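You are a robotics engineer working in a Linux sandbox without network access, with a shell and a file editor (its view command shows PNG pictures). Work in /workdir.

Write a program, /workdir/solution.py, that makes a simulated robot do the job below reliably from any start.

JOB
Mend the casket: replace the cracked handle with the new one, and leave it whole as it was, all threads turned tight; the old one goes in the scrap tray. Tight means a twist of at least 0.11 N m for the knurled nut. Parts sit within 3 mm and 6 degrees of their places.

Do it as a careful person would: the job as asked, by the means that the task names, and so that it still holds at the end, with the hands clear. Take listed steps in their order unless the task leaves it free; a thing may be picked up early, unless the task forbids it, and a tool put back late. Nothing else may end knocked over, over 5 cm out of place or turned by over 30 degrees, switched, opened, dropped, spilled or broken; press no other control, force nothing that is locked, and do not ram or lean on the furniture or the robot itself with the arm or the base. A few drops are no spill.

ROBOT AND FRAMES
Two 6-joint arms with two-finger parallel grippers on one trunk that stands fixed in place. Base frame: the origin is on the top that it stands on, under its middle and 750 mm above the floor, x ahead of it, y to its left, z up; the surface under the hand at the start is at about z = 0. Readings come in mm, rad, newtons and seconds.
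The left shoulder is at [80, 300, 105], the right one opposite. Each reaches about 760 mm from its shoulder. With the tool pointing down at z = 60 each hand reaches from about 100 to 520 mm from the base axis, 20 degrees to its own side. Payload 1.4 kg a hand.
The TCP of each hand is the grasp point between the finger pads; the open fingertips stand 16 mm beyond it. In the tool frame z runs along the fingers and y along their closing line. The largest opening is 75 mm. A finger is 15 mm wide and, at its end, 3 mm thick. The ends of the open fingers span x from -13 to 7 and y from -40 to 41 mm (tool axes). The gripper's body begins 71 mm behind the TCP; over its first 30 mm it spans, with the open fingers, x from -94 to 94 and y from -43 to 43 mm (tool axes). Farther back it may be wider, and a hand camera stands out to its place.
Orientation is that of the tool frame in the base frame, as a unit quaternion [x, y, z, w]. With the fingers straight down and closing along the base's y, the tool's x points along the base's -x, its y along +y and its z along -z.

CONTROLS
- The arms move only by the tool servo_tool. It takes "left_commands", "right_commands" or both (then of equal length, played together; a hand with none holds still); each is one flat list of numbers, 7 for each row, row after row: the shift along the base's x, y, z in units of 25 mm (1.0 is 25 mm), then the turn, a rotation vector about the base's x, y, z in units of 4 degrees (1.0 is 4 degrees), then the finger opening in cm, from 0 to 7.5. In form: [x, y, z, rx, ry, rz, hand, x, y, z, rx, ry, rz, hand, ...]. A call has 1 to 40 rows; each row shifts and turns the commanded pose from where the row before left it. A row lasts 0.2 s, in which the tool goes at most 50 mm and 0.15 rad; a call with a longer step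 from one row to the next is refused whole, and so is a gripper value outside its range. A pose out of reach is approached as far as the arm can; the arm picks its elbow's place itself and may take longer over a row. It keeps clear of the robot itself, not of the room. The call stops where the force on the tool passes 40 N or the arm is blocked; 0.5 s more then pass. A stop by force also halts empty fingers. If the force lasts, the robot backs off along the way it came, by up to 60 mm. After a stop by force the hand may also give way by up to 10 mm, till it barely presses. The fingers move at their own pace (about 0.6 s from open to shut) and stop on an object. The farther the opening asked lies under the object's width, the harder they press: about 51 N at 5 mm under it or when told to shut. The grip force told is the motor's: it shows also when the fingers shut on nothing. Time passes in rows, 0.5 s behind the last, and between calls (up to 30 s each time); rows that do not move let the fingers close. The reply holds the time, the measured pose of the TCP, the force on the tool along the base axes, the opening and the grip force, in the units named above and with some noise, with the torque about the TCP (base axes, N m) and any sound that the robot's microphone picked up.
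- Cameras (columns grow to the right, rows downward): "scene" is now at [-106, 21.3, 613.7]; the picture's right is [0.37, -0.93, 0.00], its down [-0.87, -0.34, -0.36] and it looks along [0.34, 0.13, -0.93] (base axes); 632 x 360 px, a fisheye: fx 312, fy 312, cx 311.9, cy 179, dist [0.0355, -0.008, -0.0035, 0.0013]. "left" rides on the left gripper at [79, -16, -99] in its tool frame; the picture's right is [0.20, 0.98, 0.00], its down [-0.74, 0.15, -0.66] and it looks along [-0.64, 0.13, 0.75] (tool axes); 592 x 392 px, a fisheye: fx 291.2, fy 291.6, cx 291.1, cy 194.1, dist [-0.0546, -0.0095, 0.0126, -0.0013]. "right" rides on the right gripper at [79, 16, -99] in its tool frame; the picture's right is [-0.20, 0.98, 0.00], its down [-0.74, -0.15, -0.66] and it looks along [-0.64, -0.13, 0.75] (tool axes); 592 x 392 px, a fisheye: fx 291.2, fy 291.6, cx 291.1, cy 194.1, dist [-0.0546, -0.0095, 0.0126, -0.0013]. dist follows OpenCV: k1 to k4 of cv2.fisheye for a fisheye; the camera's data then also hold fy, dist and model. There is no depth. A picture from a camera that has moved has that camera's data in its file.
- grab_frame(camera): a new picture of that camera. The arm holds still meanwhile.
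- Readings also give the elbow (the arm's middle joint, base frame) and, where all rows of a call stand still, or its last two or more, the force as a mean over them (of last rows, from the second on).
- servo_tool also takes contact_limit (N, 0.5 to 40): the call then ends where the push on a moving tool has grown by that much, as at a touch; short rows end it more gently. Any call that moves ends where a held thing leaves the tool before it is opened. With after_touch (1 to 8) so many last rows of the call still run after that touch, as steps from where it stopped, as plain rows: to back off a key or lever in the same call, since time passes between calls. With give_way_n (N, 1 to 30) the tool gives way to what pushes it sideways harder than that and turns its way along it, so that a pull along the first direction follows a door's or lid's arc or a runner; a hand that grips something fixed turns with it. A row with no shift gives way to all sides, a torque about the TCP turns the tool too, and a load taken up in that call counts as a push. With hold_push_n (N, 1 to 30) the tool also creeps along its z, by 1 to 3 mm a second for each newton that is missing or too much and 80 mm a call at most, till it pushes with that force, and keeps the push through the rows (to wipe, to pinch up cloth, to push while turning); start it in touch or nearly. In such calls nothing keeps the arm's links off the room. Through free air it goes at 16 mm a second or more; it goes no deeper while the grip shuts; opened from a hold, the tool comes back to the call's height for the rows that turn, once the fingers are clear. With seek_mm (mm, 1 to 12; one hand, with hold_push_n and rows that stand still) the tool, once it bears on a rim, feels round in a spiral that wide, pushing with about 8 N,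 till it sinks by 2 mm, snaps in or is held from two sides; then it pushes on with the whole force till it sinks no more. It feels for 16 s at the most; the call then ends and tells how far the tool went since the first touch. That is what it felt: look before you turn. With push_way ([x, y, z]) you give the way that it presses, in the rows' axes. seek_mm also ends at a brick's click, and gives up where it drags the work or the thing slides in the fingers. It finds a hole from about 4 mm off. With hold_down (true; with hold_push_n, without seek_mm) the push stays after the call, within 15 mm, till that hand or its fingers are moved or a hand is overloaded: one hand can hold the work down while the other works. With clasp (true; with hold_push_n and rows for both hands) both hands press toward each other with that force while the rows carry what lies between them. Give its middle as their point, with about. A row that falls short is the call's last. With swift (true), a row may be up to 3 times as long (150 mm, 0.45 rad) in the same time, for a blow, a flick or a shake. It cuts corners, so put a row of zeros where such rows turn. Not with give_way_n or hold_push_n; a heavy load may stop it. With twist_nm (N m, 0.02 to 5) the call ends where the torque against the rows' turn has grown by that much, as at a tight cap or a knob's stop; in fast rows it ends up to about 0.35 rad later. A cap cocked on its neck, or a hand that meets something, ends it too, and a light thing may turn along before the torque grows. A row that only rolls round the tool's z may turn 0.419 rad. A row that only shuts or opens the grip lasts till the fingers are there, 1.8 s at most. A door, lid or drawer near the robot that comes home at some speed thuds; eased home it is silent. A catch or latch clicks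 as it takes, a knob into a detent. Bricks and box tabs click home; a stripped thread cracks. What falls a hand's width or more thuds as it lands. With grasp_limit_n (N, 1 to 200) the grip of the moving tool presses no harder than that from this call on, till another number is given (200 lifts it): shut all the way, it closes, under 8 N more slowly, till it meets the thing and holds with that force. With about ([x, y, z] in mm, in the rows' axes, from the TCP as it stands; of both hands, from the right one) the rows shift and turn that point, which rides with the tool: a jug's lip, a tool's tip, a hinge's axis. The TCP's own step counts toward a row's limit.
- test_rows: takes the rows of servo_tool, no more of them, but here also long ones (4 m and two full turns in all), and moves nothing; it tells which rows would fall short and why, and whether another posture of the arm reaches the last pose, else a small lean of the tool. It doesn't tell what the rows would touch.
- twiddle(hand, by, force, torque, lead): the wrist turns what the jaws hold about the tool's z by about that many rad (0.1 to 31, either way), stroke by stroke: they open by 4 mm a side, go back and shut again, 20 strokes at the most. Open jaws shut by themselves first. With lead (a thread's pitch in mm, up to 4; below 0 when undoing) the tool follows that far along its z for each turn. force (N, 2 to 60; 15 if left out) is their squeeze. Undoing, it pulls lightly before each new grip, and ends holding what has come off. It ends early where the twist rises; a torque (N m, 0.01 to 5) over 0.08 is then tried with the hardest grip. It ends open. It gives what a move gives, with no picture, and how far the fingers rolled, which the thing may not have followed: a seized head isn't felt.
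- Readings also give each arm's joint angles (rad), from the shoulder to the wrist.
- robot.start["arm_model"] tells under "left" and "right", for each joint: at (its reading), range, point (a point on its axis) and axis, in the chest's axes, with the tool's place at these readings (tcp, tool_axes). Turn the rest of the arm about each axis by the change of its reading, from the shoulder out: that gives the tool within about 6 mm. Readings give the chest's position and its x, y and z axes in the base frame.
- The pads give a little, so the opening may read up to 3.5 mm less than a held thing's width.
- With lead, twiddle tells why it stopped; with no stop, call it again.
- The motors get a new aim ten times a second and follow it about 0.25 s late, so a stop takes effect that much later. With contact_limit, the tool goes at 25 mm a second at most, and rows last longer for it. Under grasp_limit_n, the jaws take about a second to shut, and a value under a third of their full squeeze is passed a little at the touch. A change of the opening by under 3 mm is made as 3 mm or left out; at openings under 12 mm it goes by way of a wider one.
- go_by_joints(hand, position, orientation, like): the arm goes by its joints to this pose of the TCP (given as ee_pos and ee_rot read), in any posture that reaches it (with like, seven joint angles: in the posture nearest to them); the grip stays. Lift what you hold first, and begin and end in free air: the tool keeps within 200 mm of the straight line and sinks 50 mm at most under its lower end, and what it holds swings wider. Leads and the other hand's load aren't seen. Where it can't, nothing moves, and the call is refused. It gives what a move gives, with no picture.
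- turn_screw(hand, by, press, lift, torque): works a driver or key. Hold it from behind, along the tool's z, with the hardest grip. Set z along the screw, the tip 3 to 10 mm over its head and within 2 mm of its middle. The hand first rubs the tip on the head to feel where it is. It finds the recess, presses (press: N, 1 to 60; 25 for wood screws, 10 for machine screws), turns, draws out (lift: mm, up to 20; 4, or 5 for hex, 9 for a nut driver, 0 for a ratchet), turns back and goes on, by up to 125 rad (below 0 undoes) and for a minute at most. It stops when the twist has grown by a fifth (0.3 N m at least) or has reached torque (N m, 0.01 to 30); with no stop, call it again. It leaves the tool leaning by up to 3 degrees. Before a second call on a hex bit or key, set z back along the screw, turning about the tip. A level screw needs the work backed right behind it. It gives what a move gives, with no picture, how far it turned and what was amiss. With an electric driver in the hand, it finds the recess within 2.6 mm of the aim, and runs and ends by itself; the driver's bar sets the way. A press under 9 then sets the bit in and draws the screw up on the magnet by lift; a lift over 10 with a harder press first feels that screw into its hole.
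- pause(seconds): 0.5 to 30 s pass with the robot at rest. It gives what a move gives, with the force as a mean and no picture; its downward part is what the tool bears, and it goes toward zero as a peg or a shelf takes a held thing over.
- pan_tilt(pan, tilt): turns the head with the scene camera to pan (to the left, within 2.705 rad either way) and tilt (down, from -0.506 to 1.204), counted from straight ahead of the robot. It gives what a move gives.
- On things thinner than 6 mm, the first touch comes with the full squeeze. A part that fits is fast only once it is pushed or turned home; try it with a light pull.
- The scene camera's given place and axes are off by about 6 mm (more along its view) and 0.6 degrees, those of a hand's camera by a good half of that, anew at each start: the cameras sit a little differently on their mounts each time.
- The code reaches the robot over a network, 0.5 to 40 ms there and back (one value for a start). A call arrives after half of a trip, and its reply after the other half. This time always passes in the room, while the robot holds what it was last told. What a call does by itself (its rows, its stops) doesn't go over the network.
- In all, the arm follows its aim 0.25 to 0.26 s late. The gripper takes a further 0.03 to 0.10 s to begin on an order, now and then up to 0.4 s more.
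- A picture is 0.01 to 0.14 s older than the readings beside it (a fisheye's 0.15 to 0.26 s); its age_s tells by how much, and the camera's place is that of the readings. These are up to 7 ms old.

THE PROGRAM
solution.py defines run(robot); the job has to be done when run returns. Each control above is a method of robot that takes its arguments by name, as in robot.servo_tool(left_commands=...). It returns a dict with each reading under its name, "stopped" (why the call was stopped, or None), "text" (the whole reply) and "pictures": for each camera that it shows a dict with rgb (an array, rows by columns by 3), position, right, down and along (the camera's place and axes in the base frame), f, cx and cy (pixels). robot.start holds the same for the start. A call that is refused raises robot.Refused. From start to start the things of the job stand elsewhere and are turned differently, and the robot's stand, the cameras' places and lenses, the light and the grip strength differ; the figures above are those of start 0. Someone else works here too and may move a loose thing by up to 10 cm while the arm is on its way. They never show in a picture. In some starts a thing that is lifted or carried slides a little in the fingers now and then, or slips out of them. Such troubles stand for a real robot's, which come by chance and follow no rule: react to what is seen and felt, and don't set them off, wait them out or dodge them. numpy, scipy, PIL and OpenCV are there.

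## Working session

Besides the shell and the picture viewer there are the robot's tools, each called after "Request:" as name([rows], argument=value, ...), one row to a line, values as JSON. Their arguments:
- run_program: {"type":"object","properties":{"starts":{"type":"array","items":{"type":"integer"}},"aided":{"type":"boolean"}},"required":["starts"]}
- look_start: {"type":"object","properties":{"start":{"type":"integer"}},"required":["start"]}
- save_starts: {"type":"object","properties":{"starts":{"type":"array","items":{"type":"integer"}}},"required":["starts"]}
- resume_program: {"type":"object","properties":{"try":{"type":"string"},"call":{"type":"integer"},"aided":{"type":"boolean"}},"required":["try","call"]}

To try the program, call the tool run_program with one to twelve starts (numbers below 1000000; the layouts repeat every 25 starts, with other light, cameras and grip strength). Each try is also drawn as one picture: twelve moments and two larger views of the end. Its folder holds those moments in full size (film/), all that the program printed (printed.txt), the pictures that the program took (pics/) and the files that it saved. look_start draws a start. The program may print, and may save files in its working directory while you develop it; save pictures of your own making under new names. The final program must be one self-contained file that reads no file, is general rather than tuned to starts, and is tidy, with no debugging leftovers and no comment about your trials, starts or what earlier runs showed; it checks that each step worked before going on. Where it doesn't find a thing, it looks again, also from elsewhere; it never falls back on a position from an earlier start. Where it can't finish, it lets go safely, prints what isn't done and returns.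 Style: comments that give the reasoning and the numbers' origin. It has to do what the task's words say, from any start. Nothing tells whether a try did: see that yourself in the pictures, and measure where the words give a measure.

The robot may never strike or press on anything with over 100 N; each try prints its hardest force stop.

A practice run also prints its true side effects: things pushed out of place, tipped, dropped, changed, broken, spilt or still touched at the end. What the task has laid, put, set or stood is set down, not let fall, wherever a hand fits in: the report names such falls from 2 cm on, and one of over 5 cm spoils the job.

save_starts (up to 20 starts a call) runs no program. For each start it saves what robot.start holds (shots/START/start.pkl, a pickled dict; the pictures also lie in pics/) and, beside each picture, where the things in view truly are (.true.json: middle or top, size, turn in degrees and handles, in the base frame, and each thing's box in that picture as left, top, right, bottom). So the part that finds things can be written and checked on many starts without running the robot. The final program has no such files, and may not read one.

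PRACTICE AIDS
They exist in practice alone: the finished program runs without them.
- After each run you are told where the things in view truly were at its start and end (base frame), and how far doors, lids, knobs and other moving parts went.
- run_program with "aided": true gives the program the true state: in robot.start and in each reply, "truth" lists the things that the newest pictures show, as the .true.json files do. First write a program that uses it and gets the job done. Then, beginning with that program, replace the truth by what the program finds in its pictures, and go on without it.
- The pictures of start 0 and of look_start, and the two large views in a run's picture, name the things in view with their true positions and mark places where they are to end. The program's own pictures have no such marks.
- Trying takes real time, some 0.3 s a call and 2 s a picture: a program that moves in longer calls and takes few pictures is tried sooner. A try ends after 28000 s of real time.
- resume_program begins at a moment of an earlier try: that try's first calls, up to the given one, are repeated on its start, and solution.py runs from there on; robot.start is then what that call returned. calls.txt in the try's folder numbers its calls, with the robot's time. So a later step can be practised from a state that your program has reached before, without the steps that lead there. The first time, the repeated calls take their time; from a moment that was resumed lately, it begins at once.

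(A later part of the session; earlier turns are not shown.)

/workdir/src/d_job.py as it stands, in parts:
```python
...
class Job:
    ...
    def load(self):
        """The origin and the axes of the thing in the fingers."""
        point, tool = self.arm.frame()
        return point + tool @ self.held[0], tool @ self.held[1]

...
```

Request:
run_program(starts=[450,451,452,453,454,455,456,457,458,459,460,461])

```text
start 450: the program ran to its end; ended at 857 s after 581 calls; force stops 0; side effects: none; picture: runs/038_start450/film.png
truly, at the start (base frame, mm): green casket middle [201.0, 122.0, 42.0], turned -92.0 degrees; new handle middle [387.0, 112.0, 18.0], turned 56.0 degrees; handle collar middle [199.0, 42.0, 71.0], turned -92.0 degrees; knurled nut middle [205.0, 202.0, 81.0], turned -92.0 degrees; knurled nut middle [199.0, 42.0, 81.0], turned -92.0 degrees; cracked handle middle [202.0, 122.0, 79.0], turned -92.0 degrees; scrap tray top [245.0, 367.0, 4.0], turned -90.0 degrees; red box bag middle [395.0, -380.0, 56.0], turned -90.0 degrees; corner guard middle [352.0, -188.0, 21.0], turned 180.0 degrees; leather rosette middle [417.0, -155.0, 27.0], turned -90.0 degrees; corner guard middle [292.0, -188.0, 21.0], turned 180.0 degrees; peg board middle [357.0, -155.0, 15.0], turned -90.0 degrees; scrap tray middle [245.0, 367.0, 13.0], turned -90.0 degrees; corner guard middle [352.0, -122.0, 21.0], turned 90.0 degrees; corner guard middle [292.0, -122.0, 21.0], turned 90.0 degrees; beeswax stick middle [370.0, 520.0, 28.0], turned -82.0 degrees
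truly, at the end (base frame, mm): green casket middle [202.0, 121.0, 42.0], turned -92.0 degrees; new handle middle [203.0, 120.0, 79.0], turned -92.0 degrees; handle collar middle [206.0, 201.0, 71.0], turned -91.0 degrees; handle collar middle [200.0, 42.0, 71.0], turned -93.0 degrees; knurled nut middle [206.0, 201.0, 81.0], turned -121.0 degrees; knurled nut middle [200.0, 41.0, 81.0], turned -126.0 degrees; cracked handle middle [240.0, 368.0, 22.0], turned 0.0 degrees; scrap tray top [245.0, 367.0, 4.0], turned -90.0 degrees; red box bag middle [395.0, -380.0, 56.0], turned -90.0 degrees; scrap tray middle [245.0, 367.0, 13.0], turned -90.0 degrees; black spindle nut middle [290.0, 510.0, 8.0], turned -90.0 degrees; beeswax stick middle [370.0, 520.0, 28.0], turned -82.0 degrees; felt buff middle [310.0, 590.0, 9.0], turned -90.0 degrees; corner guard middle [292.0, -188.0, 21.0], turned 180.0 degrees; corner guard middle [352.0, -188.0, 21.0], turned 180.0 degrees; steel collar middle [135.0, 610.0, 5.0], turned -90.0 degrees
The casket is mended.

start 451: the program ran to its end; ended at 1000 s after 712 calls; force stops 0; side effects: none; picture: runs/038_start451/film.png
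truly, at the start (base frame, mm): green casket middle [379.0, 109.0, 42.0], turned -70.0 degrees; new handle middle [386.0, -76.0, 18.0], turned -173.0 degrees; handle collar middle [352.0, 184.0, 71.0], turned -70.0 degrees; handle collar middle [408.0, 34.0, 71.0], turned -70.0 degrees; knurled nut middle [352.0, 184.0, 81.0], turned -70.0 degrees; knurled nut middle [408.0, 34.0, 81.0], turned -70.0 degrees; cracked handle middle [380.0, 109.0, 79.0], turned -70.0 degrees; scrap tray top [245.0, 317.0, 4.0], turned -90.0 degrees; corner guard middle [352.0, -238.0, 21.0], turned 180.0 degrees; leather rosette middle [417.0, -205.0, 27.0], turned -90.0 degrees; peg board middle [357.0, -205.0, 15.0], turned -90.0 degrees; corner guard middle [292.0, -238.0, 21.0], turned 180.0 degrees; red box bag middle [395.0, -430.0, 56.0], turned -90.0 degrees; corner guard middle [352.0, -172.0, 21.0], turned 90.0 degrees; scrap tray middle [245.0, 317.0, 13.0], turned -90.0 degrees; corner guard middle [292.0, -172.0, 21.0], turned 90.0 degrees
truly, at the end (base frame, mm): green casket middle [375.0, 113.0, 42.0], turned -72.0 degrees; new handle middle [377.0, 113.0, 79.0], turned 109.0 degrees; handle collar middle [401.0, 37.0, 71.0], turned -71.0 degrees; knurled nut middle [352.0, 189.0, 81.0], turned -120.0 degrees; knurled nut middle [402.0, 37.0, 81.0], turned -109.0 degrees; cracked handle middle [242.0, 317.0, 22.0], turned 0.0 degrees; scrap tray top [245.0, 317.0, 4.0], turned -90.0 degrees; red box bag middle [395.0, -430.0, 56.0], turned -90.0 degrees; black spindle nut middle [290.0, 460.0, 8.0], turned -90.0 degrees; beeswax stick middle [370.0, 470.0, 28.0], turned -82.0 degrees; brass spacer middle [215.0, 465.0, 6.0], turned -90.0 degrees; scrap tray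 middle [245.0, 317.0, 13.0], turned -90.0 degrees; felt buff middle [310.0, 540.0, 9.0], turned -90.0 degrees; corner guard middle [292.0, -238.0, 21.0], turned 180.0 degrees; corner guard middle [352.0, -238.0, 21.0], turned 180.0 degrees; orange guide nut middle [390.0, 545.0, 8.0], turned -90.0 degrees
The casket is mended.

start 452: the program ran to its end; ended at 900 s after 631 calls; force stops 0; side effects: none; picture: runs/038_start452/film.png
truly, at the start (base frame, mm): green casket middle [312.0, 130.0, 42.0], turned -62.0 degrees; new handle middle [289.0, -91.0, 18.0], turned 166.0 degrees; handle collar middle [277.0, 201.0, 71.0], turned -62.0 degrees; handle collar middle [351.0, 60.0, 71.0], turned -62.0 degrees; knurled nut middle [277.0, 201.0, 81.0], turned -62.0 degrees; knurled nut middle [351.0, 60.0, 81.0], turned -62.0 degrees; cracked handle middle [314.0, 131.0, 79.0], turned -62.0 degrees; scrap tray top [245.0, 317.0, 4.0], turned -90.0 degrees; corner guard middle [352.0, -238.0, 21.0], turned 180.0 degrees; leather rosette middle [417.0, -205.0, 27.0], turned -90.0 degrees; peg board middle [357.0, -205.0, 15.0], turned -90.0 degrees; corner guard middle [292.0, -238.0, 21.0], turned 180.0 degrees; red box bag middle [395.0, -430.0, 56.0], turned -90.0 degrees; corner guard middle [352.0, -172.0, 21.0], turned 90.0 degrees; scrap tray middle [245.0, 317.0, 13.0], turned -90.0 degrees; corner guard middle [292.0, -172.0, 21.0], turned 90.0 degrees
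truly, at the end (base frame, mm): green casket middle [310.0, 131.0, 42.0], turned -62.0 degrees; new handle middle [312.0, 132.0, 79.0], turned 118.0 degrees; handle collar middle [348.0, 61.0, 71.0], turned -60.0 degrees; knurled nut middle [275.0, 203.0, 81.0], turned -100.0 degrees; knurled nut middle [349.0, 61.0, 81.0], turned -106.0 degrees; cracked handle middle [245.0, 315.0, 22.0], turned 0.0 degrees; scrap tray top [245.0, 317.0, 4.0], turned -90.0 degrees; red box bag middle [395.0, -430.0, 56.0], turned -90.0 degrees; black spindle nut middle [290.0, 460.0, 8.0], turned -90.0 degrees; beeswax stick middle [370.0, 470.0, 28.0], turned -82.0 degrees; scrap tray middle [245.0, 317.0, 13.0], turned -90.0 degrees; felt buff middle [310.0, 540.0, 9.0], turned -90.0 degrees; corner guard middle [292.0, -238.0, 21.0], turned 180.0 degrees; orange guide nut middle [390.0, 545.0, 8.0], turned -90.0 degrees; corner guard middle [352.0, -238.0, 21.0], turned 180.0 degrees; steel collar middle [135.0, 560.0, 5.0], turned -90.0 degrees
The casket is mended.

start 453: the program ran to its end; ended at 976 s after 673 calls; force stops 0; side effects: none; picture: runs/038_start453/film.png
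truly, at the start (base frame, mm): green casket middle [164.0, 38.0, 42.0], turned -115.0 degrees; new handle middle [381.0, 48.0, 18.0], turned 144.0 degrees; knurled nut middle [199.0, 110.0, 81.0], turned -115.0 degrees; knurled nut middle [132.0, -35.0, 81.0], turned -115.0 degrees; cracked handle middle [166.0, 37.0, 79.0], turned -115.0 degrees; scrap tray top [245.0, 267.0, 4.0], turned -90.0 degrees; leather rosette middle [417.0, -255.0, 27.0], turned -90.0 degrees; corner guard middle [352.0, -288.0, 21.0], turned 180.0 degrees; peg board middle [357.0, -255.0, 15.0], turned -90.0 degrees; corner guard middle [352.0, -222.0, 21.0], turned 90.0 degrees; corner guard middle [292.0, -288.0, 21.0], turned 180.0 degrees; beeswax stick middle [370.0, 420.0, 28.0], turned -82.0 degrees; corner guard middle [292.0, -222.0, 21.0], turned 90.0 degrees; scrap tray middle [245.0, 267.0, 13.0], turned -90.0 degrees; black spindle nut middle [290.0, 410.0, 8.0], turned -90.0 degrees; red box bag middle [395.0, -480.0, 56.0], turned -90.0 degrees
truly, at the end (base frame, mm): green casket middle [167.0, 38.0, 42.0], turned -114.0 degrees; new handle middle [167.0, 37.0, 79.0], turned 66.0 degrees; handle collar middle [200.0, 110.0, 71.0], turned -109.0 degrees; handle collar middle [135.0, -36.0, 71.0], turned -116.0 degrees; knurled nut middle [200.0, 110.0, 81.0], turned -139.0 degrees; knurled nut middle [136.0, -36.0, 81.0], turned -145.0 degrees; cracked handle middle [239.0, 270.0, 22.0], turned 1.0 degrees; scrap tray top [245.0, 267.0, 4.0], turned -90.0 degrees; beeswax stick middle [370.0, 420.0, 28.0], turned -82.0 degrees; black spindle nut middle [290.0, 410.0, 8.0], turned -90.0 degrees; red box bag middle [395.0, -480.0, 56.0], turned -90.0 degrees; felt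 buff middle [310.0, 490.0, 9.0], turned -90.0 degrees; brass spacer middle [215.0, 415.0, 6.0], turned -90.0 degrees; corner guard middle [292.0, -288.0, 21.0], turned 180.0 degrees; corner guard middle [352.0, -288.0, 21.0], turned 180.0 degrees; orange guide nut middle [390.0, 495.0, 8.0], turned -90.0 degrees
The casket is mended.

start 454: the program ran to its end; ended at 1019 s after 733 calls; force stops 0; side effects: none; picture: runs/038_start454/film.png
truly, at the start (base frame, mm): green casket middle [328.0, 132.0, 42.0], turned -65.0 degrees; new handle middle [299.0, -71.0, 18.0], turned 13.0 degrees; handle collar middle [296.0, 205.0, 71.0], turned -65.0 degrees; handle collar middle [363.0, 60.0, 71.0], turned -65.0 degrees; knurled nut middle [296.0, 205.0, 81.0], turned -65.0 degrees; knurled nut middle [363.0, 60.0, 81.0], turned -65.0 degrees; cracked handle middle [329.0, 132.0, 79.0], turned -65.0 degrees; scrap tray top [245.0, 317.0, 4.0], turned -90.0 degrees; corner guard middle [352.0, -238.0, 21.0], turned 180.0 degrees; leather rosette middle [417.0, -205.0, 27.0], turned -90.0 degrees; peg board middle [357.0, -205.0, 15.0], turned -90.0 degrees; corner guard middle [292.0, -238.0, 21.0], turned 180.0 degrees; red box bag middle [395.0, -430.0, 56.0], turned -90.0 degrees; corner guard middle [352.0, -172.0, 21.0], turned 90.0 degrees; scrap tray middle [245.0, 317.0, 13.0], turned -90.0 degrees; corner guard middle [292.0, -172.0, 21.0], turned 90.0 degrees
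truly, at the end (base frame, mm): green casket middle [324.0, 133.0, 42.0], turned -66.0 degrees; new handle middle [325.0, 134.0, 79.0], turned -66.0 degrees; handle collar middle [358.0, 62.0, 71.0], turned -65.0 degrees; knurled nut middle [293.0, 207.0, 81.0], turned -113.0 degrees; knurled nut middle [358.0, 61.0, 81.0], turned -102.0 degrees; cracked handle middle [242.0, 315.0, 22.0], turned 0.0 degrees; scrap tray top [245.0, 317.0, 4.0], turned -90.0 degrees; red box bag middle [395.0, -430.0, 56.0], turned -90.0 degrees; black spindle nut middle [290.0, 460.0, 8.0], turned -90.0 degrees; beeswax stick middle [370.0, 470.0, 28.0], turned -82.0 degrees; scrap tray middle [245.0, 317.0, 13.0], turned -90.0 degrees; felt buff middle [310.0, 540.0, 9.0], turned -90.0 degrees; corner guard middle [292.0, -238.0, 21.0], turned 180.0 degrees; corner guard middle [352.0, -238.0, 21.0], turned 180.0 degrees; orange guide nut middle [390.0, 545.0, 8.0], turned -90.0 degrees; steel collar middle [135.0, 560.0, 5.0], turned -90.0 degrees
The casket is mended.

start 455: the program ran to its end; ended at 1105 s after 748 calls; force stops 0; side effects: none; picture: runs/038_start455/film.png
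truly, at the start (base frame, mm): green casket middle [275.0, 139.0, 42.0], turned -97.0 degrees; new handle middle [318.0, -73.0, 18.0], turned 20.0 degrees; handle collar middle [287.0, 218.0, 71.0], turned -97.0 degrees; knurled nut middle [287.0, 218.0, 81.0], turned -97.0 degrees; knurled nut middle [266.0, 59.0, 81.0], turned -97.0 degrees; cracked handle middle [276.0, 139.0, 79.0], turned -97.0 degrees; scrap tray top [245.0, 317.0, 4.0], turned -90.0 degrees; corner guard middle [352.0, -238.0, 21.0], turned 180.0 degrees; leather rosette middle [417.0, -205.0, 27.0], turned -90.0 degrees; peg board middle [357.0, -205.0, 15.0], turned -90.0 degrees; red box bag middle [395.0, -430.0, 56.0], turned -90.0 degrees; corner guard middle [292.0, -238.0, 21.0], turned 180.0 degrees; corner guard middle [352.0, -172.0, 21.0], turned 90.0 degrees; scrap tray middle [245.0, 317.0, 13.0], turned -90.0 degrees; corner guard middle [292.0, -172.0, 21.0], turned 90.0 degrees; beeswax stick middle [370.0, 470.0, 28.0], turned -82.0 degrees
truly, at the end (base frame, mm): green casket middle [275.0, 138.0, 42.0], turned -97.0 degrees; new handle middle [276.0, 137.0, 79.0], turned 83.0 degrees; handle collar middle [286.0, 218.0, 71.0], turned -97.0 degrees; handle collar middle [267.0, 58.0, 71.0], turned -95.0 degrees; knurled nut middle [287.0, 217.0, 81.0], turned -142.0 degrees; knurled nut middle [266.0, 58.0, 81.0], turned -141.0 degrees; cracked handle middle [241.0, 318.0, 22.0], turned 0.0 degrees; scrap tray top [245.0, 317.0, 4.0], turned -90.0 degrees; red box bag middle [395.0, -430.0, 56.0], turned -90.0 degrees; black spindle nut middle [290.0, 460.0, 8.0], turned -90.0 degrees; beeswax stick middle [370.0, 470.0, 28.0], turned -82.0 degrees; scrap tray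 middle [245.0, 317.0, 13.0], turned -90.0 degrees; felt buff middle [310.0, 540.0, 9.0], turned -90.0 degrees; corner guard middle [292.0, -238.0, 21.0], turned 180.0 degrees; corner guard middle [352.0, -238.0, 21.0], turned 180.0 degrees; orange guide nut middle [390.0, 545.0, 8.0], turned -90.0 degrees
The casket is mended.

start 456: the program ran to its end; ended at 951 s after 680 calls; force stops 0; side effects: none; picture: runs/038_start456/film.png
truly, at the start (base frame, mm): green casket middle [331.0, 113.0, 42.0], turned -67.0 degrees; new handle middle [273.0, -92.0, 18.0], turned 14.0 degrees; handle collar middle [301.0, 188.0, 71.0], turned -67.0 degrees; handle collar middle [363.0, 40.0, 71.0], turned -67.0 degrees; knurled nut middle [301.0, 188.0, 81.0], turned -67.0 degrees; knurled nut middle [363.0, 40.0, 81.0], turned -67.0 degrees; cracked handle middle [332.0, 114.0, 79.0], turned -67.0 degrees; scrap tray top [245.0, 317.0, 4.0], turned -90.0 degrees; corner guard middle [352.0, -238.0, 21.0], turned 180.0 degrees; leather rosette middle [417.0, -205.0, 27.0], turned -90.0 degrees; peg board middle [357.0, -205.0, 15.0], turned -90.0 degrees; red box bag middle [395.0, -430.0, 56.0], turned -90.0 degrees; corner guard middle [292.0, -238.0, 21.0], turned 180.0 degrees; corner guard middle [352.0, -172.0, 21.0], turned 90.0 degrees; scrap tray middle [245.0, 317.0, 13.0], turned -90.0 degrees; corner guard middle [292.0, -172.0, 21.0], turned 90.0 degrees
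truly, at the end (base frame, mm): green casket middle [330.0, 114.0, 42.0], turned -68.0 degrees; new handle middle [331.0, 115.0, 79.0], turned -68.0 degrees; handle collar middle [361.0, 41.0, 71.0], turned -67.0 degrees; knurled nut middle [301.0, 189.0, 81.0], turned -120.0 degrees; knurled nut middle [361.0, 41.0, 81.0], turned -112.0 degrees; cracked handle middle [241.0, 317.0, 22.0], turned 1.0 degrees; scrap tray top [245.0, 317.0, 4.0], turned -90.0 degrees; red box bag middle [395.0, -430.0, 56.0], turned -90.0 degrees; black spindle nut middle [290.0, 460.0, 8.0], turned -90.0 degrees; beeswax stick middle [370.0, 470.0, 28.0], turned -82.0 degrees; brass spacer middle [215.0, 465.0, 6.0], turned -90.0 degrees; scrap tray middle [245.0, 317.0, 13.0], turned -90.0 degrees; felt buff middle [310.0, 540.0, 9.0], turned -90.0 degrees; corner guard middle [292.0, -238.0, 21.0], turned 180.0 degrees; corner guard middle [352.0, -238.0, 21.0], turned 180.0 degrees; orange guide nut middle [390.0, 545.0, 8.0], turned -90.0 degrees
Trouble: the left arm has no way to [338. -62. 125.]
The casket is mended.

start 457: the program ran to its end; ended at 1200 s after 1181 calls; force stops 0; side effects: none; picture: runs/038_start457/film.png
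truly, at the start (base frame, mm): green casket middle [332.0, 116.0, 42.0], turned -84.0 degrees; new handle middle [154.0, 261.0, 18.0], turned -100.0 degrees; handle collar middle [325.0, 196.0, 71.0], turned -84.0 degrees; knurled nut middle [325.0, 196.0, 81.0], turned -84.0 degrees; knurled nut middle [342.0, 36.0, 81.0], turned -84.0 degrees; cracked handle middle [333.0, 116.0, 79.0], turned -84.0 degrees; scrap tray top [245.0, 417.0, 4.0], turned -90.0 degrees; red box bag middle [395.0, -330.0, 56.0], turned -90.0 degrees; corner guard middle [352.0, -138.0, 21.0], turned 180.0 degrees; leaflet middle [576.0, 199.0, 133.0], turned -79.0 degrees; corner guard middle [292.0, -138.0, 21.0], turned 180.0 degrees; leather rosette middle [417.0, -105.0, 27.0], turned -90.0 degrees; scrap tray middle [245.0, 417.0, 13.0], turned -90.0 degrees; peg board middle [357.0, -105.0, 15.0], turned -90.0 degrees; leaflet middle [639.0, -330.0, 133.0], turned -90.0 degrees; corner guard middle [352.0, -72.0, 21.0], turned 90.0 degrees
truly, at the end (base frame, mm): green casket middle [333.0, 116.0, 42.0], turned -84.0 degrees; new handle middle [334.0, 115.0, 79.0], turned -85.0 degrees; handle collar middle [326.0, 196.0, 71.0], turned -83.0 degrees; handle collar middle [342.0, 37.0, 71.0], turned -86.0 degrees; knurled nut middle [327.0, 196.0, 81.0], turned -120.0 degrees; knurled nut middle [342.0, 36.0, 81.0], turned -124.0 degrees; cracked handle middle [243.0, 417.0, 22.0], turned 0.0 degrees; scrap tray top [245.0, 417.0, 4.0], turned -90.0 degrees; scrap tray middle [245.0, 417.0, 13.0], turned -90.0 degrees; red box bag middle [395.0, -330.0, 56.0], turned -90.0 degrees; black spindle nut middle [290.0, 560.0, 8.0], turned -90.0 degrees; beeswax stick middle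 [370.0, 570.0, 28.0], turned -82.0 degrees; steel collar middle [145.0, 590.0, 5.0], turned -90.0 degrees; corner guard middle [292.0, -138.0, 21.0], turned 180.0 degrees; corner guard middle [352.0, -138.0, 21.0], turned 180.0 degrees; masking frame middle [355.0, -700.0, 16.0], turned 0.0 degrees
The casket is mended.

start 458: the program ran to its end; ended at 923 s after 635 calls; force stops 0; side effects: none; picture: runs/038_start458/film.png
truly, at the start (base frame, mm): green casket middle [317.0, 74.0, 42.0], turned -119.0 degrees; new handle middle [201.0, -101.0, 18.0], turned -10.0 degrees; handle collar middle [357.0, 144.0, 71.0], turned -119.0 degrees; knurled nut middle [357.0, 144.0, 81.0], turned -119.0 degrees; knurled nut middle [279.0, 4.0, 81.0], turned -119.0 degrees; cracked handle middle [318.0, 74.0, 79.0], turned -119.0 degrees; scrap tray top [245.0, 317.0, 4.0], turned -90.0 degrees; corner guard middle [352.0, -238.0, 21.0], turned 180.0 degrees; leather rosette middle [417.0, -205.0, 27.0], turned -90.0 degrees; peg board middle [357.0, -205.0, 15.0], turned -90.0 degrees; red box bag middle [395.0, -430.0, 56.0], turned -90.0 degrees; corner guard middle [292.0, -238.0, 21.0], turned 180.0 degrees; corner guard middle [352.0, -172.0, 21.0], turned 90.0 degrees; scrap tray middle [245.0, 317.0, 13.0], turned -90.0 degrees; corner guard middle [292.0, -172.0, 21.0], turned 90.0 degrees; beeswax stick middle [370.0, 470.0, 28.0], turned -82.0 degrees
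truly, at the end (base frame, mm): green casket middle [317.0, 75.0, 42.0], turned -120.0 degrees; new handle middle [319.0, 73.0, 79.0], turned 60.0 degrees; handle collar middle [358.0, 143.0, 71.0], turned -119.0 degrees; handle collar middle [279.0, 5.0, 71.0], turned -123.0 degrees; knurled nut middle [358.0, 143.0, 81.0], turned -153.0 degrees; knurled nut middle [279.0, 5.0, 81.0], turned -156.0 degrees; cracked handle middle [244.0, 317.0, 22.0], turned -179.0 degrees; scrap tray top [245.0, 317.0, 4.0], turned -90.0 degrees; red box bag middle [395.0, -430.0, 56.0], turned -90.0 degrees; black spindle nut middle [290.0, 460.0, 8.0], turned -90.0 degrees; beeswax stick middle [370.0, 470.0, 28.0], turned -82.0 degrees; scrap tray middle [245.0, 317.0, 13.0], turned -90.0 degrees; felt buff middle [310.0, 540.0, 9.0], turned -90.0 degrees; corner guard middle [292.0, -238.0, 21.0], turned 180.0 degrees; corner guard middle [352.0, -238.0, 21.0], turned 180.0 degrees; orange guide nut middle [390.0, 545.0, 8.0], turned -90.0 degrees
The casket is mended.

start 459: the program ran to its end; ended at 1121 s after 759 calls; force stops 0; side effects: none; picture: runs/038_start459/film.png
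truly, at the start (base frame, mm): green casket middle [357.0, 20.0, 42.0], turned -91.0 degrees; new handle middle [169.0, 99.0, 18.0], turned 137.0 degrees; handle collar middle [360.0, 100.0, 71.0], turned -91.0 degrees; handle collar middle [357.0, -60.0, 71.0], turned -91.0 degrees; knurled nut middle [360.0, 100.0, 81.0], turned -91.0 degrees; knurled nut middle [357.0, -60.0, 81.0], turned -91.0 degrees; cracked handle middle [359.0, 20.0, 79.0], turned -91.0 degrees; scrap tray top [245.0, 317.0, 4.0], turned -90.0 degrees; corner guard middle [352.0, -238.0, 21.0], turned 180.0 degrees; leather rosette middle [417.0, -205.0, 27.0], turned -90.0 degrees; red box bag middle [395.0, -430.0, 56.0], turned -90.0 degrees; peg board middle [357.0, -205.0, 15.0], turned -90.0 degrees; corner guard middle [292.0, -238.0, 21.0], turned 180.0 degrees; corner guard middle [352.0, -172.0, 21.0], turned 90.0 degrees; scrap tray middle [245.0, 317.0, 13.0], turned -90.0 degrees; corner guard middle [292.0, -172.0, 21.0], turned 90.0 degrees
truly, at the end (base frame, mm): green casket middle [352.0, 27.0, 42.0], turned -95.0 degrees; new handle middle [353.0, 26.0, 79.0], turned 85.0 degrees; handle collar middle [360.0, 105.0, 71.0], turned -95.0 degrees; handle collar middle [347.0, -54.0, 71.0], turned 19.0 degrees; knurled nut middle [360.0, 106.0, 81.0], turned -121.0 degrees; knurled nut middle [346.0, -53.0, 81.0], turned -142.0 degrees; cracked handle middle [241.0, 316.0, 22.0], turned 0.0 degrees; scrap tray top [245.0, 317.0, 4.0], turned -90.0 degrees; red box bag middle [395.0, -430.0, 56.0], turned -90.0 degrees; black spindle nut middle [290.0, 460.0, 8.0], turned -90.0 degrees; beeswax stick middle [370.0, 470.0, 28.0], turned -82.0 degrees; scrap tray middle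 [245.0, 317.0, 13.0], turned -90.0 degrees; felt buff middle [310.0, 540.0, 9.0], turned -90.0 degrees; corner guard middle [292.0, -238.0, 21.0], turned 180.0 degrees; corner guard middle [352.0, -238.0, 21.0], turned 180.0 degrees; orange guide nut middle [390.0, 545.0, 8.0], turned -90.0 degrees
The casket is mended.

start 460: the program ran to its end; ended at 838 s after 582 calls; force stops 0; side effects: none; picture: runs/038_start460/film.png
truly, at the start (base frame, mm): green casket middle [281.0, 152.0, 42.0], turned -94.0 degrees; new handle middle [421.0, 140.0, 18.0], turned 91.0 degrees; handle collar middle [288.0, 232.0, 71.0], turned -94.0 degrees; knurled nut middle [288.0, 232.0, 81.0], turned -94.0 degrees; knurled nut middle [277.0, 73.0, 81.0], turned -94.0 degrees; cracked handle middle [283.0, 152.0, 79.0], turned -94.0 degrees; scrap tray top [245.0, 367.0, 4.0], turned -90.0 degrees; red box bag middle [395.0, -380.0, 56.0], turned -90.0 degrees; corner guard middle [352.0, -188.0, 21.0], turned 180.0 degrees; leather rosette middle [417.0, -155.0, 27.0], turned -90.0 degrees; corner guard middle [292.0, -188.0, 21.0], turned 180.0 degrees; peg board middle [357.0, -155.0, 15.0], turned -90.0 degrees; leaflet middle [563.0, 189.0, 133.0], turned -92.0 degrees; scrap tray middle [245.0, 367.0, 13.0], turned -90.0 degrees; corner guard middle [352.0, -122.0, 21.0], turned 90.0 degrees; corner guard middle [292.0, -122.0, 21.0], turned 90.0 degrees
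truly, at the end (base frame, mm): green casket middle [281.0, 151.0, 42.0], turned -94.0 degrees; new handle middle [283.0, 152.0, 79.0], turned 86.0 degrees; handle collar middle [287.0, 232.0, 71.0], turned -92.0 degrees; handle collar middle [277.0, 72.0, 71.0], turned -89.0 degrees; knurled nut middle [287.0, 231.0, 81.0], turned -137.0 degrees; knurled nut middle [277.0, 72.0, 81.0], turned -144.0 degrees; cracked handle middle [243.0, 367.0, 22.0], turned 1.0 degrees; scrap tray top [245.0, 367.0, 4.0], turned -90.0 degrees; red box bag middle [395.0, -380.0, 56.0], turned -90.0 degrees; scrap tray middle [245.0, 367.0, 13.0], turned -90.0 degrees; black spindle nut middle [290.0, 510.0, 8.0], turned -90.0 degrees; beeswax stick middle [370.0, 520.0, 28.0], turned -82.0 degrees; felt buff middle [310.0, 590.0, 9.0], turned -90.0 degrees; corner guard middle [292.0, -188.0, 21.0], turned 180.0 degrees; orange guide nut middle [390.0, 595.0, 8.0], turned -90.0 degrees; corner guard middle [352.0, -188.0, 21.0], turned 180.0 degrees
The casket is mended.

start 461: the program ran to its end; ended at 1063 s after 736 calls; force stops 0; side effects: none; picture: runs/038_start461/film.png
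truly, at the start (base frame, mm): green casket middle [378.0, 59.0, 42.0], turned -88.0 degrees; new handle middle [167.0, 48.0, 18.0], turned -169.0 degrees; handle collar middle [377.0, 139.0, 71.0], turned -88.0 degrees; handle collar middle [382.0, -21.0, 71.0], turned -88.0 degrees; knurled nut middle [377.0, 139.0, 81.0], turned -88.0 degrees; knurled nut middle [382.0, -21.0, 81.0], turned -88.0 degrees; cracked handle middle [379.0, 59.0, 79.0], turned -88.0 degrees; scrap tray top [245.0, 317.0, 4.0], turned -90.0 degrees; corner guard middle [352.0, -238.0, 21.0], turned 180.0 degrees; leather rosette middle [417.0, -205.0, 27.0], turned -90.0 degrees; peg board middle [357.0, -205.0, 15.0], turned -90.0 degrees; red box bag middle [395.0, -430.0, 56.0], turned -90.0 degrees; corner guard middle [292.0, -238.0, 21.0], turned 180.0 degrees; corner guard middle [352.0, -172.0, 21.0], turned 90.0 degrees; scrap tray middle [245.0, 317.0, 13.0], turned -90.0 degrees; corner guard middle [292.0, -172.0, 21.0], turned 90.0 degrees
truly, at the end (base frame, mm): green casket middle [372.0, 63.0, 42.0], turned -90.0 degrees; new handle middle [374.0, 62.0, 79.0], turned 90.0 degrees; handle collar middle [373.0, 143.0, 71.0], turned -89.0 degrees; handle collar middle [374.0, -17.0, 71.0], turned -91.0 degrees; knurled nut middle [374.0, 143.0, 81.0], turned -125.0 degrees; knurled nut middle [374.0, -17.0, 81.0], turned -146.0 degrees; cracked handle middle [243.0, 315.0, 22.0], turned 0.0 degrees; scrap tray top [245.0, 317.0, 4.0], turned -90.0 degrees; red box bag middle [395.0, -430.0, 56.0], turned -90.0 degrees; black spindle nut middle [290.0, 460.0, 8.0], turned -90.0 degrees; beeswax stick middle [370.0, 470.0, 28.0], turned -82.0 degrees; brass spacer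 middle [215.0, 465.0, 6.0], turned -90.0 degrees; scrap tray middle [245.0, 317.0, 13.0], turned -90.0 degrees; felt buff middle [310.0, 540.0, 9.0], turned -90.0 degrees; corner guard middle [292.0, -238.0, 21.0], turned 180.0 degrees; corner guard middle [352.0, -238.0, 21.0], turned 180.0 degrees
The casket is mended.
```

```bash
cd /workdir; ls runs/038_start456; cat runs/038_start456/printed.txt; head -c 600 runs/038_start456/calls.txt; echo; grep -n "pan_tilt\|go_by_joints" runs/038_start456/calls.txt | cut -c1-100 | sed -n 1,40p
```

```text
calls.txt
film
film.png
pics
printed.txt
solution.py
Trouble: the left arm has no way to [338. -62. 125.]
The casket is mended.
1 0.8 s go_by_joints
2 2.9 s servo_tool
3 5.0 s servo_tool
4 6.3 s pan_tilt
5 7.4 s pause
6 7.4 s grab_frame
7 10.6 s servo_tool
8 11.6 s pause
9 11.6 s grab_frame
10 14.7 s servo_tool
11 15.7 s pause
12 15.8 s grab_frame
13 17.5 s servo_tool
14 18.5 s pause
15 18.5 s grab_frame
16 22.6 s servo_tool
17 23.6 s pause
18 23.6 s grab_frame
19 25.3 s servo_tool
20 26.3 s servo_tool
21 27.0 s servo_tool
22 27.9 s servo_tool
23 29.0 s pause
24 29.0 s grab_frame
25 30.2 s servo_tool
26 33.7 s servo_tool
27 37.5 s servo_tool
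28 41.0 s servo_tool
29 44.6 s servo_tool
30 48.1 s servo_tool
31 51.7 s servo
1:1 0.8 s go_by_joints
4:4 6.3 s pan_tilt
89:89 153.5 s go_by_joints
158:158 283.6 s go_by_joints
193:193 314.5 s go_by_joints
229:229 347.0 s go_by_joints
262:262 380.5 s go_by_joints
278:278 397.2 s go_by_joints
301:301 425.8 s go_by_joints
305:305 430.2 s go_by_joints
309:309 434.6 s go_by_joints
322:322 451.2 s go_by_joints
346:346 474.5 s go_by_joints
368:368 495.4 s go_by_joints
372:372 499.7 s go_by_joints
386:386 513.1 s go_by_joints
393:393 524.4 s go_by_joints
400:400 535.7 s go_by_joints
406:406 544.6 s go_by_joints
424:424 559.9 s go_by_joints
443:443 578.8 s go_by_joints
454:454 588.8 s go_by_joints
461:461 598.6 s go_by_joints
480:480 616.7 s go_by_joints
496:496 632.5 s go_by_joints
567:567 771.2 s go_by_joints
594:594 796.8 s go_by_joints
598:598 801.1 s go_by_joints
```

View /workdir/runs/038_start456/film.png

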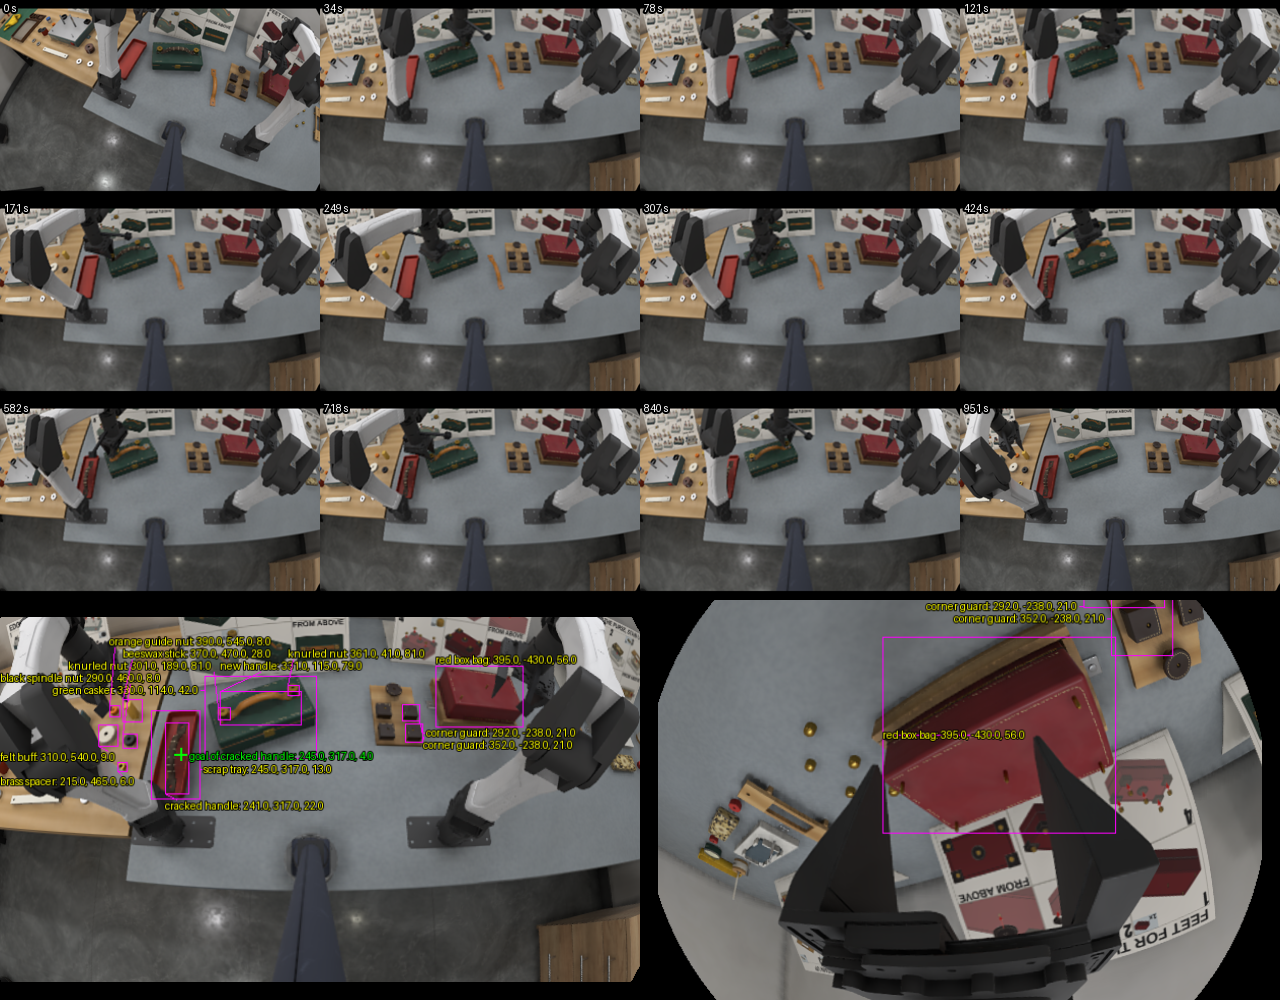

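```bash
cd /workdir; sed -n 255,305p runs/038_start456/calls.txt | tr '\n' ';'; echo; ls runs/038_start456/pics | grep png | sed -n 60,80p | tr '\n' ' '; python3 - <<'E'
import json,glob
for f in sorted(glob.glob('/workdir/runs/038_start456/pics/*left.json'))[52:72]:
    d=json.load(open(f)); print(f[-14:], [round(v) for v in d['position']], [round(v,2) for v in d['along']], d.get('time_s'))
E
```

```text
255 373.5 s servo_tool;256 374.2 s servo_tool;257 374.9 s servo_tool;258 375.7 s servo_tool;259 376.4 s servo_tool;260 377.4 s servo_tool;261 379.7 s servo_tool;262 380.5 s go_by_joints;263 383.2 s servo_tool;264 384.2 s pause;265 384.3 s grab_frame;266 384.9 s test_rows;267 384.9 s test_rows;268 385.0 s test_rows;269 390.2 s servo_tool;270 391.2 s pause;271 391.2 s grab_frame;272 391.8 s test_rows;273 391.9 s test_rows;274 394.0 s servo_tool;275 394.8 s servo_tool;276 395.7 s servo_tool;277 396.5 s servo_tool;278 397.2 s go_by_joints;279 401.8 s servo_tool;280 402.8 s pause;281 402.9 s grab_frame;282 403.5 s test_rows;283 403.6 s test_rows;284 406.9 s servo_tool;285 407.9 s pause;286 408.0 s grab_frame;287 409.5 s servo_tool;288 411.2 s servo_tool;289 412.2 s servo_tool;290 413.1 s servo_tool;291 414.6 s servo_tool;292 415.6 s pause;293 415.6 s grab_frame;294 417.1 s servo_tool;295 421.2 s servo_tool;296 422.2 s pause;297 422.3 s grab_frame;298 423.8 s servo_tool;299 424.8 s pause;300 424.8 s grab_frame;301 425.8 s go_by_joints;302 428.2 s servo_tool;303 429.2 s pause;304 429.2 s grab_frame;305 430.2 s go_by_joints;
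396_left.png 399_left.png 408_left.png 413_left.png 417_left.png 420_left.png 426_left.png 434_left.png 442_left.png 448_left.png 452_left.png 456_left.png 467_left.png 472_left.png 475_left.png 479_left.png 482_left.png 486_left.png 491_left.png 495_left.png 498_left.png /366_left.json [272, 221, 200] [0.4, -0.57, -0.71] None
/369_left.json [274, 219, 195] [0.38, -0.56, -0.73] None
/386_left.json [277, 217, 223] [0.38, -0.55, -0.75] None
/390_left.json [246, 106, 222] [0.58, -0.32, -0.75] None
/396_left.json [239, 108, 173] [0.63, -0.34, -0.69] None
/399_left.json [239, 109, 204] [0.63, -0.34, -0.7] None
/408_left.json [285, 92, 198] [0.63, -0.34, -0.7] None
/413_left.json [285, 93, 198] [0.63, -0.34, -0.69] None
/417_left.json [286, 93, 198] [0.64, -0.34, -0.69] None
/420_left.json [286, 92, 194] [0.63, -0.33, -0.7] None
/426_left.json [287, 94, 186] [0.63, -0.34, -0.7] None
/434_left.json [286, 94, 184] [0.62, -0.34, -0.71] None
/442_left.json [287, 93, 184] [0.62, -0.34, -0.7] None
/448_left.json [287, 93, 184] [0.62, -0.34, -0.71] None
/452_left.json [287, 93, 184] [0.62, -0.34, -0.71] None
/456_left.json [287, 93, 182] [0.62, -0.33, -0.71] None
/467_left.json [288, 92, 182] [0.62, -0.33, -0.72] None
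/472_left.json [203, 155, 227] [0.63, -0.02, -0.77] None
/475_left.json [208, 172, 228] [0.59, -0.15, -0.79] None
/479_left.json [205, 170, 184] [0.6, -0.15, -0.79] None
```

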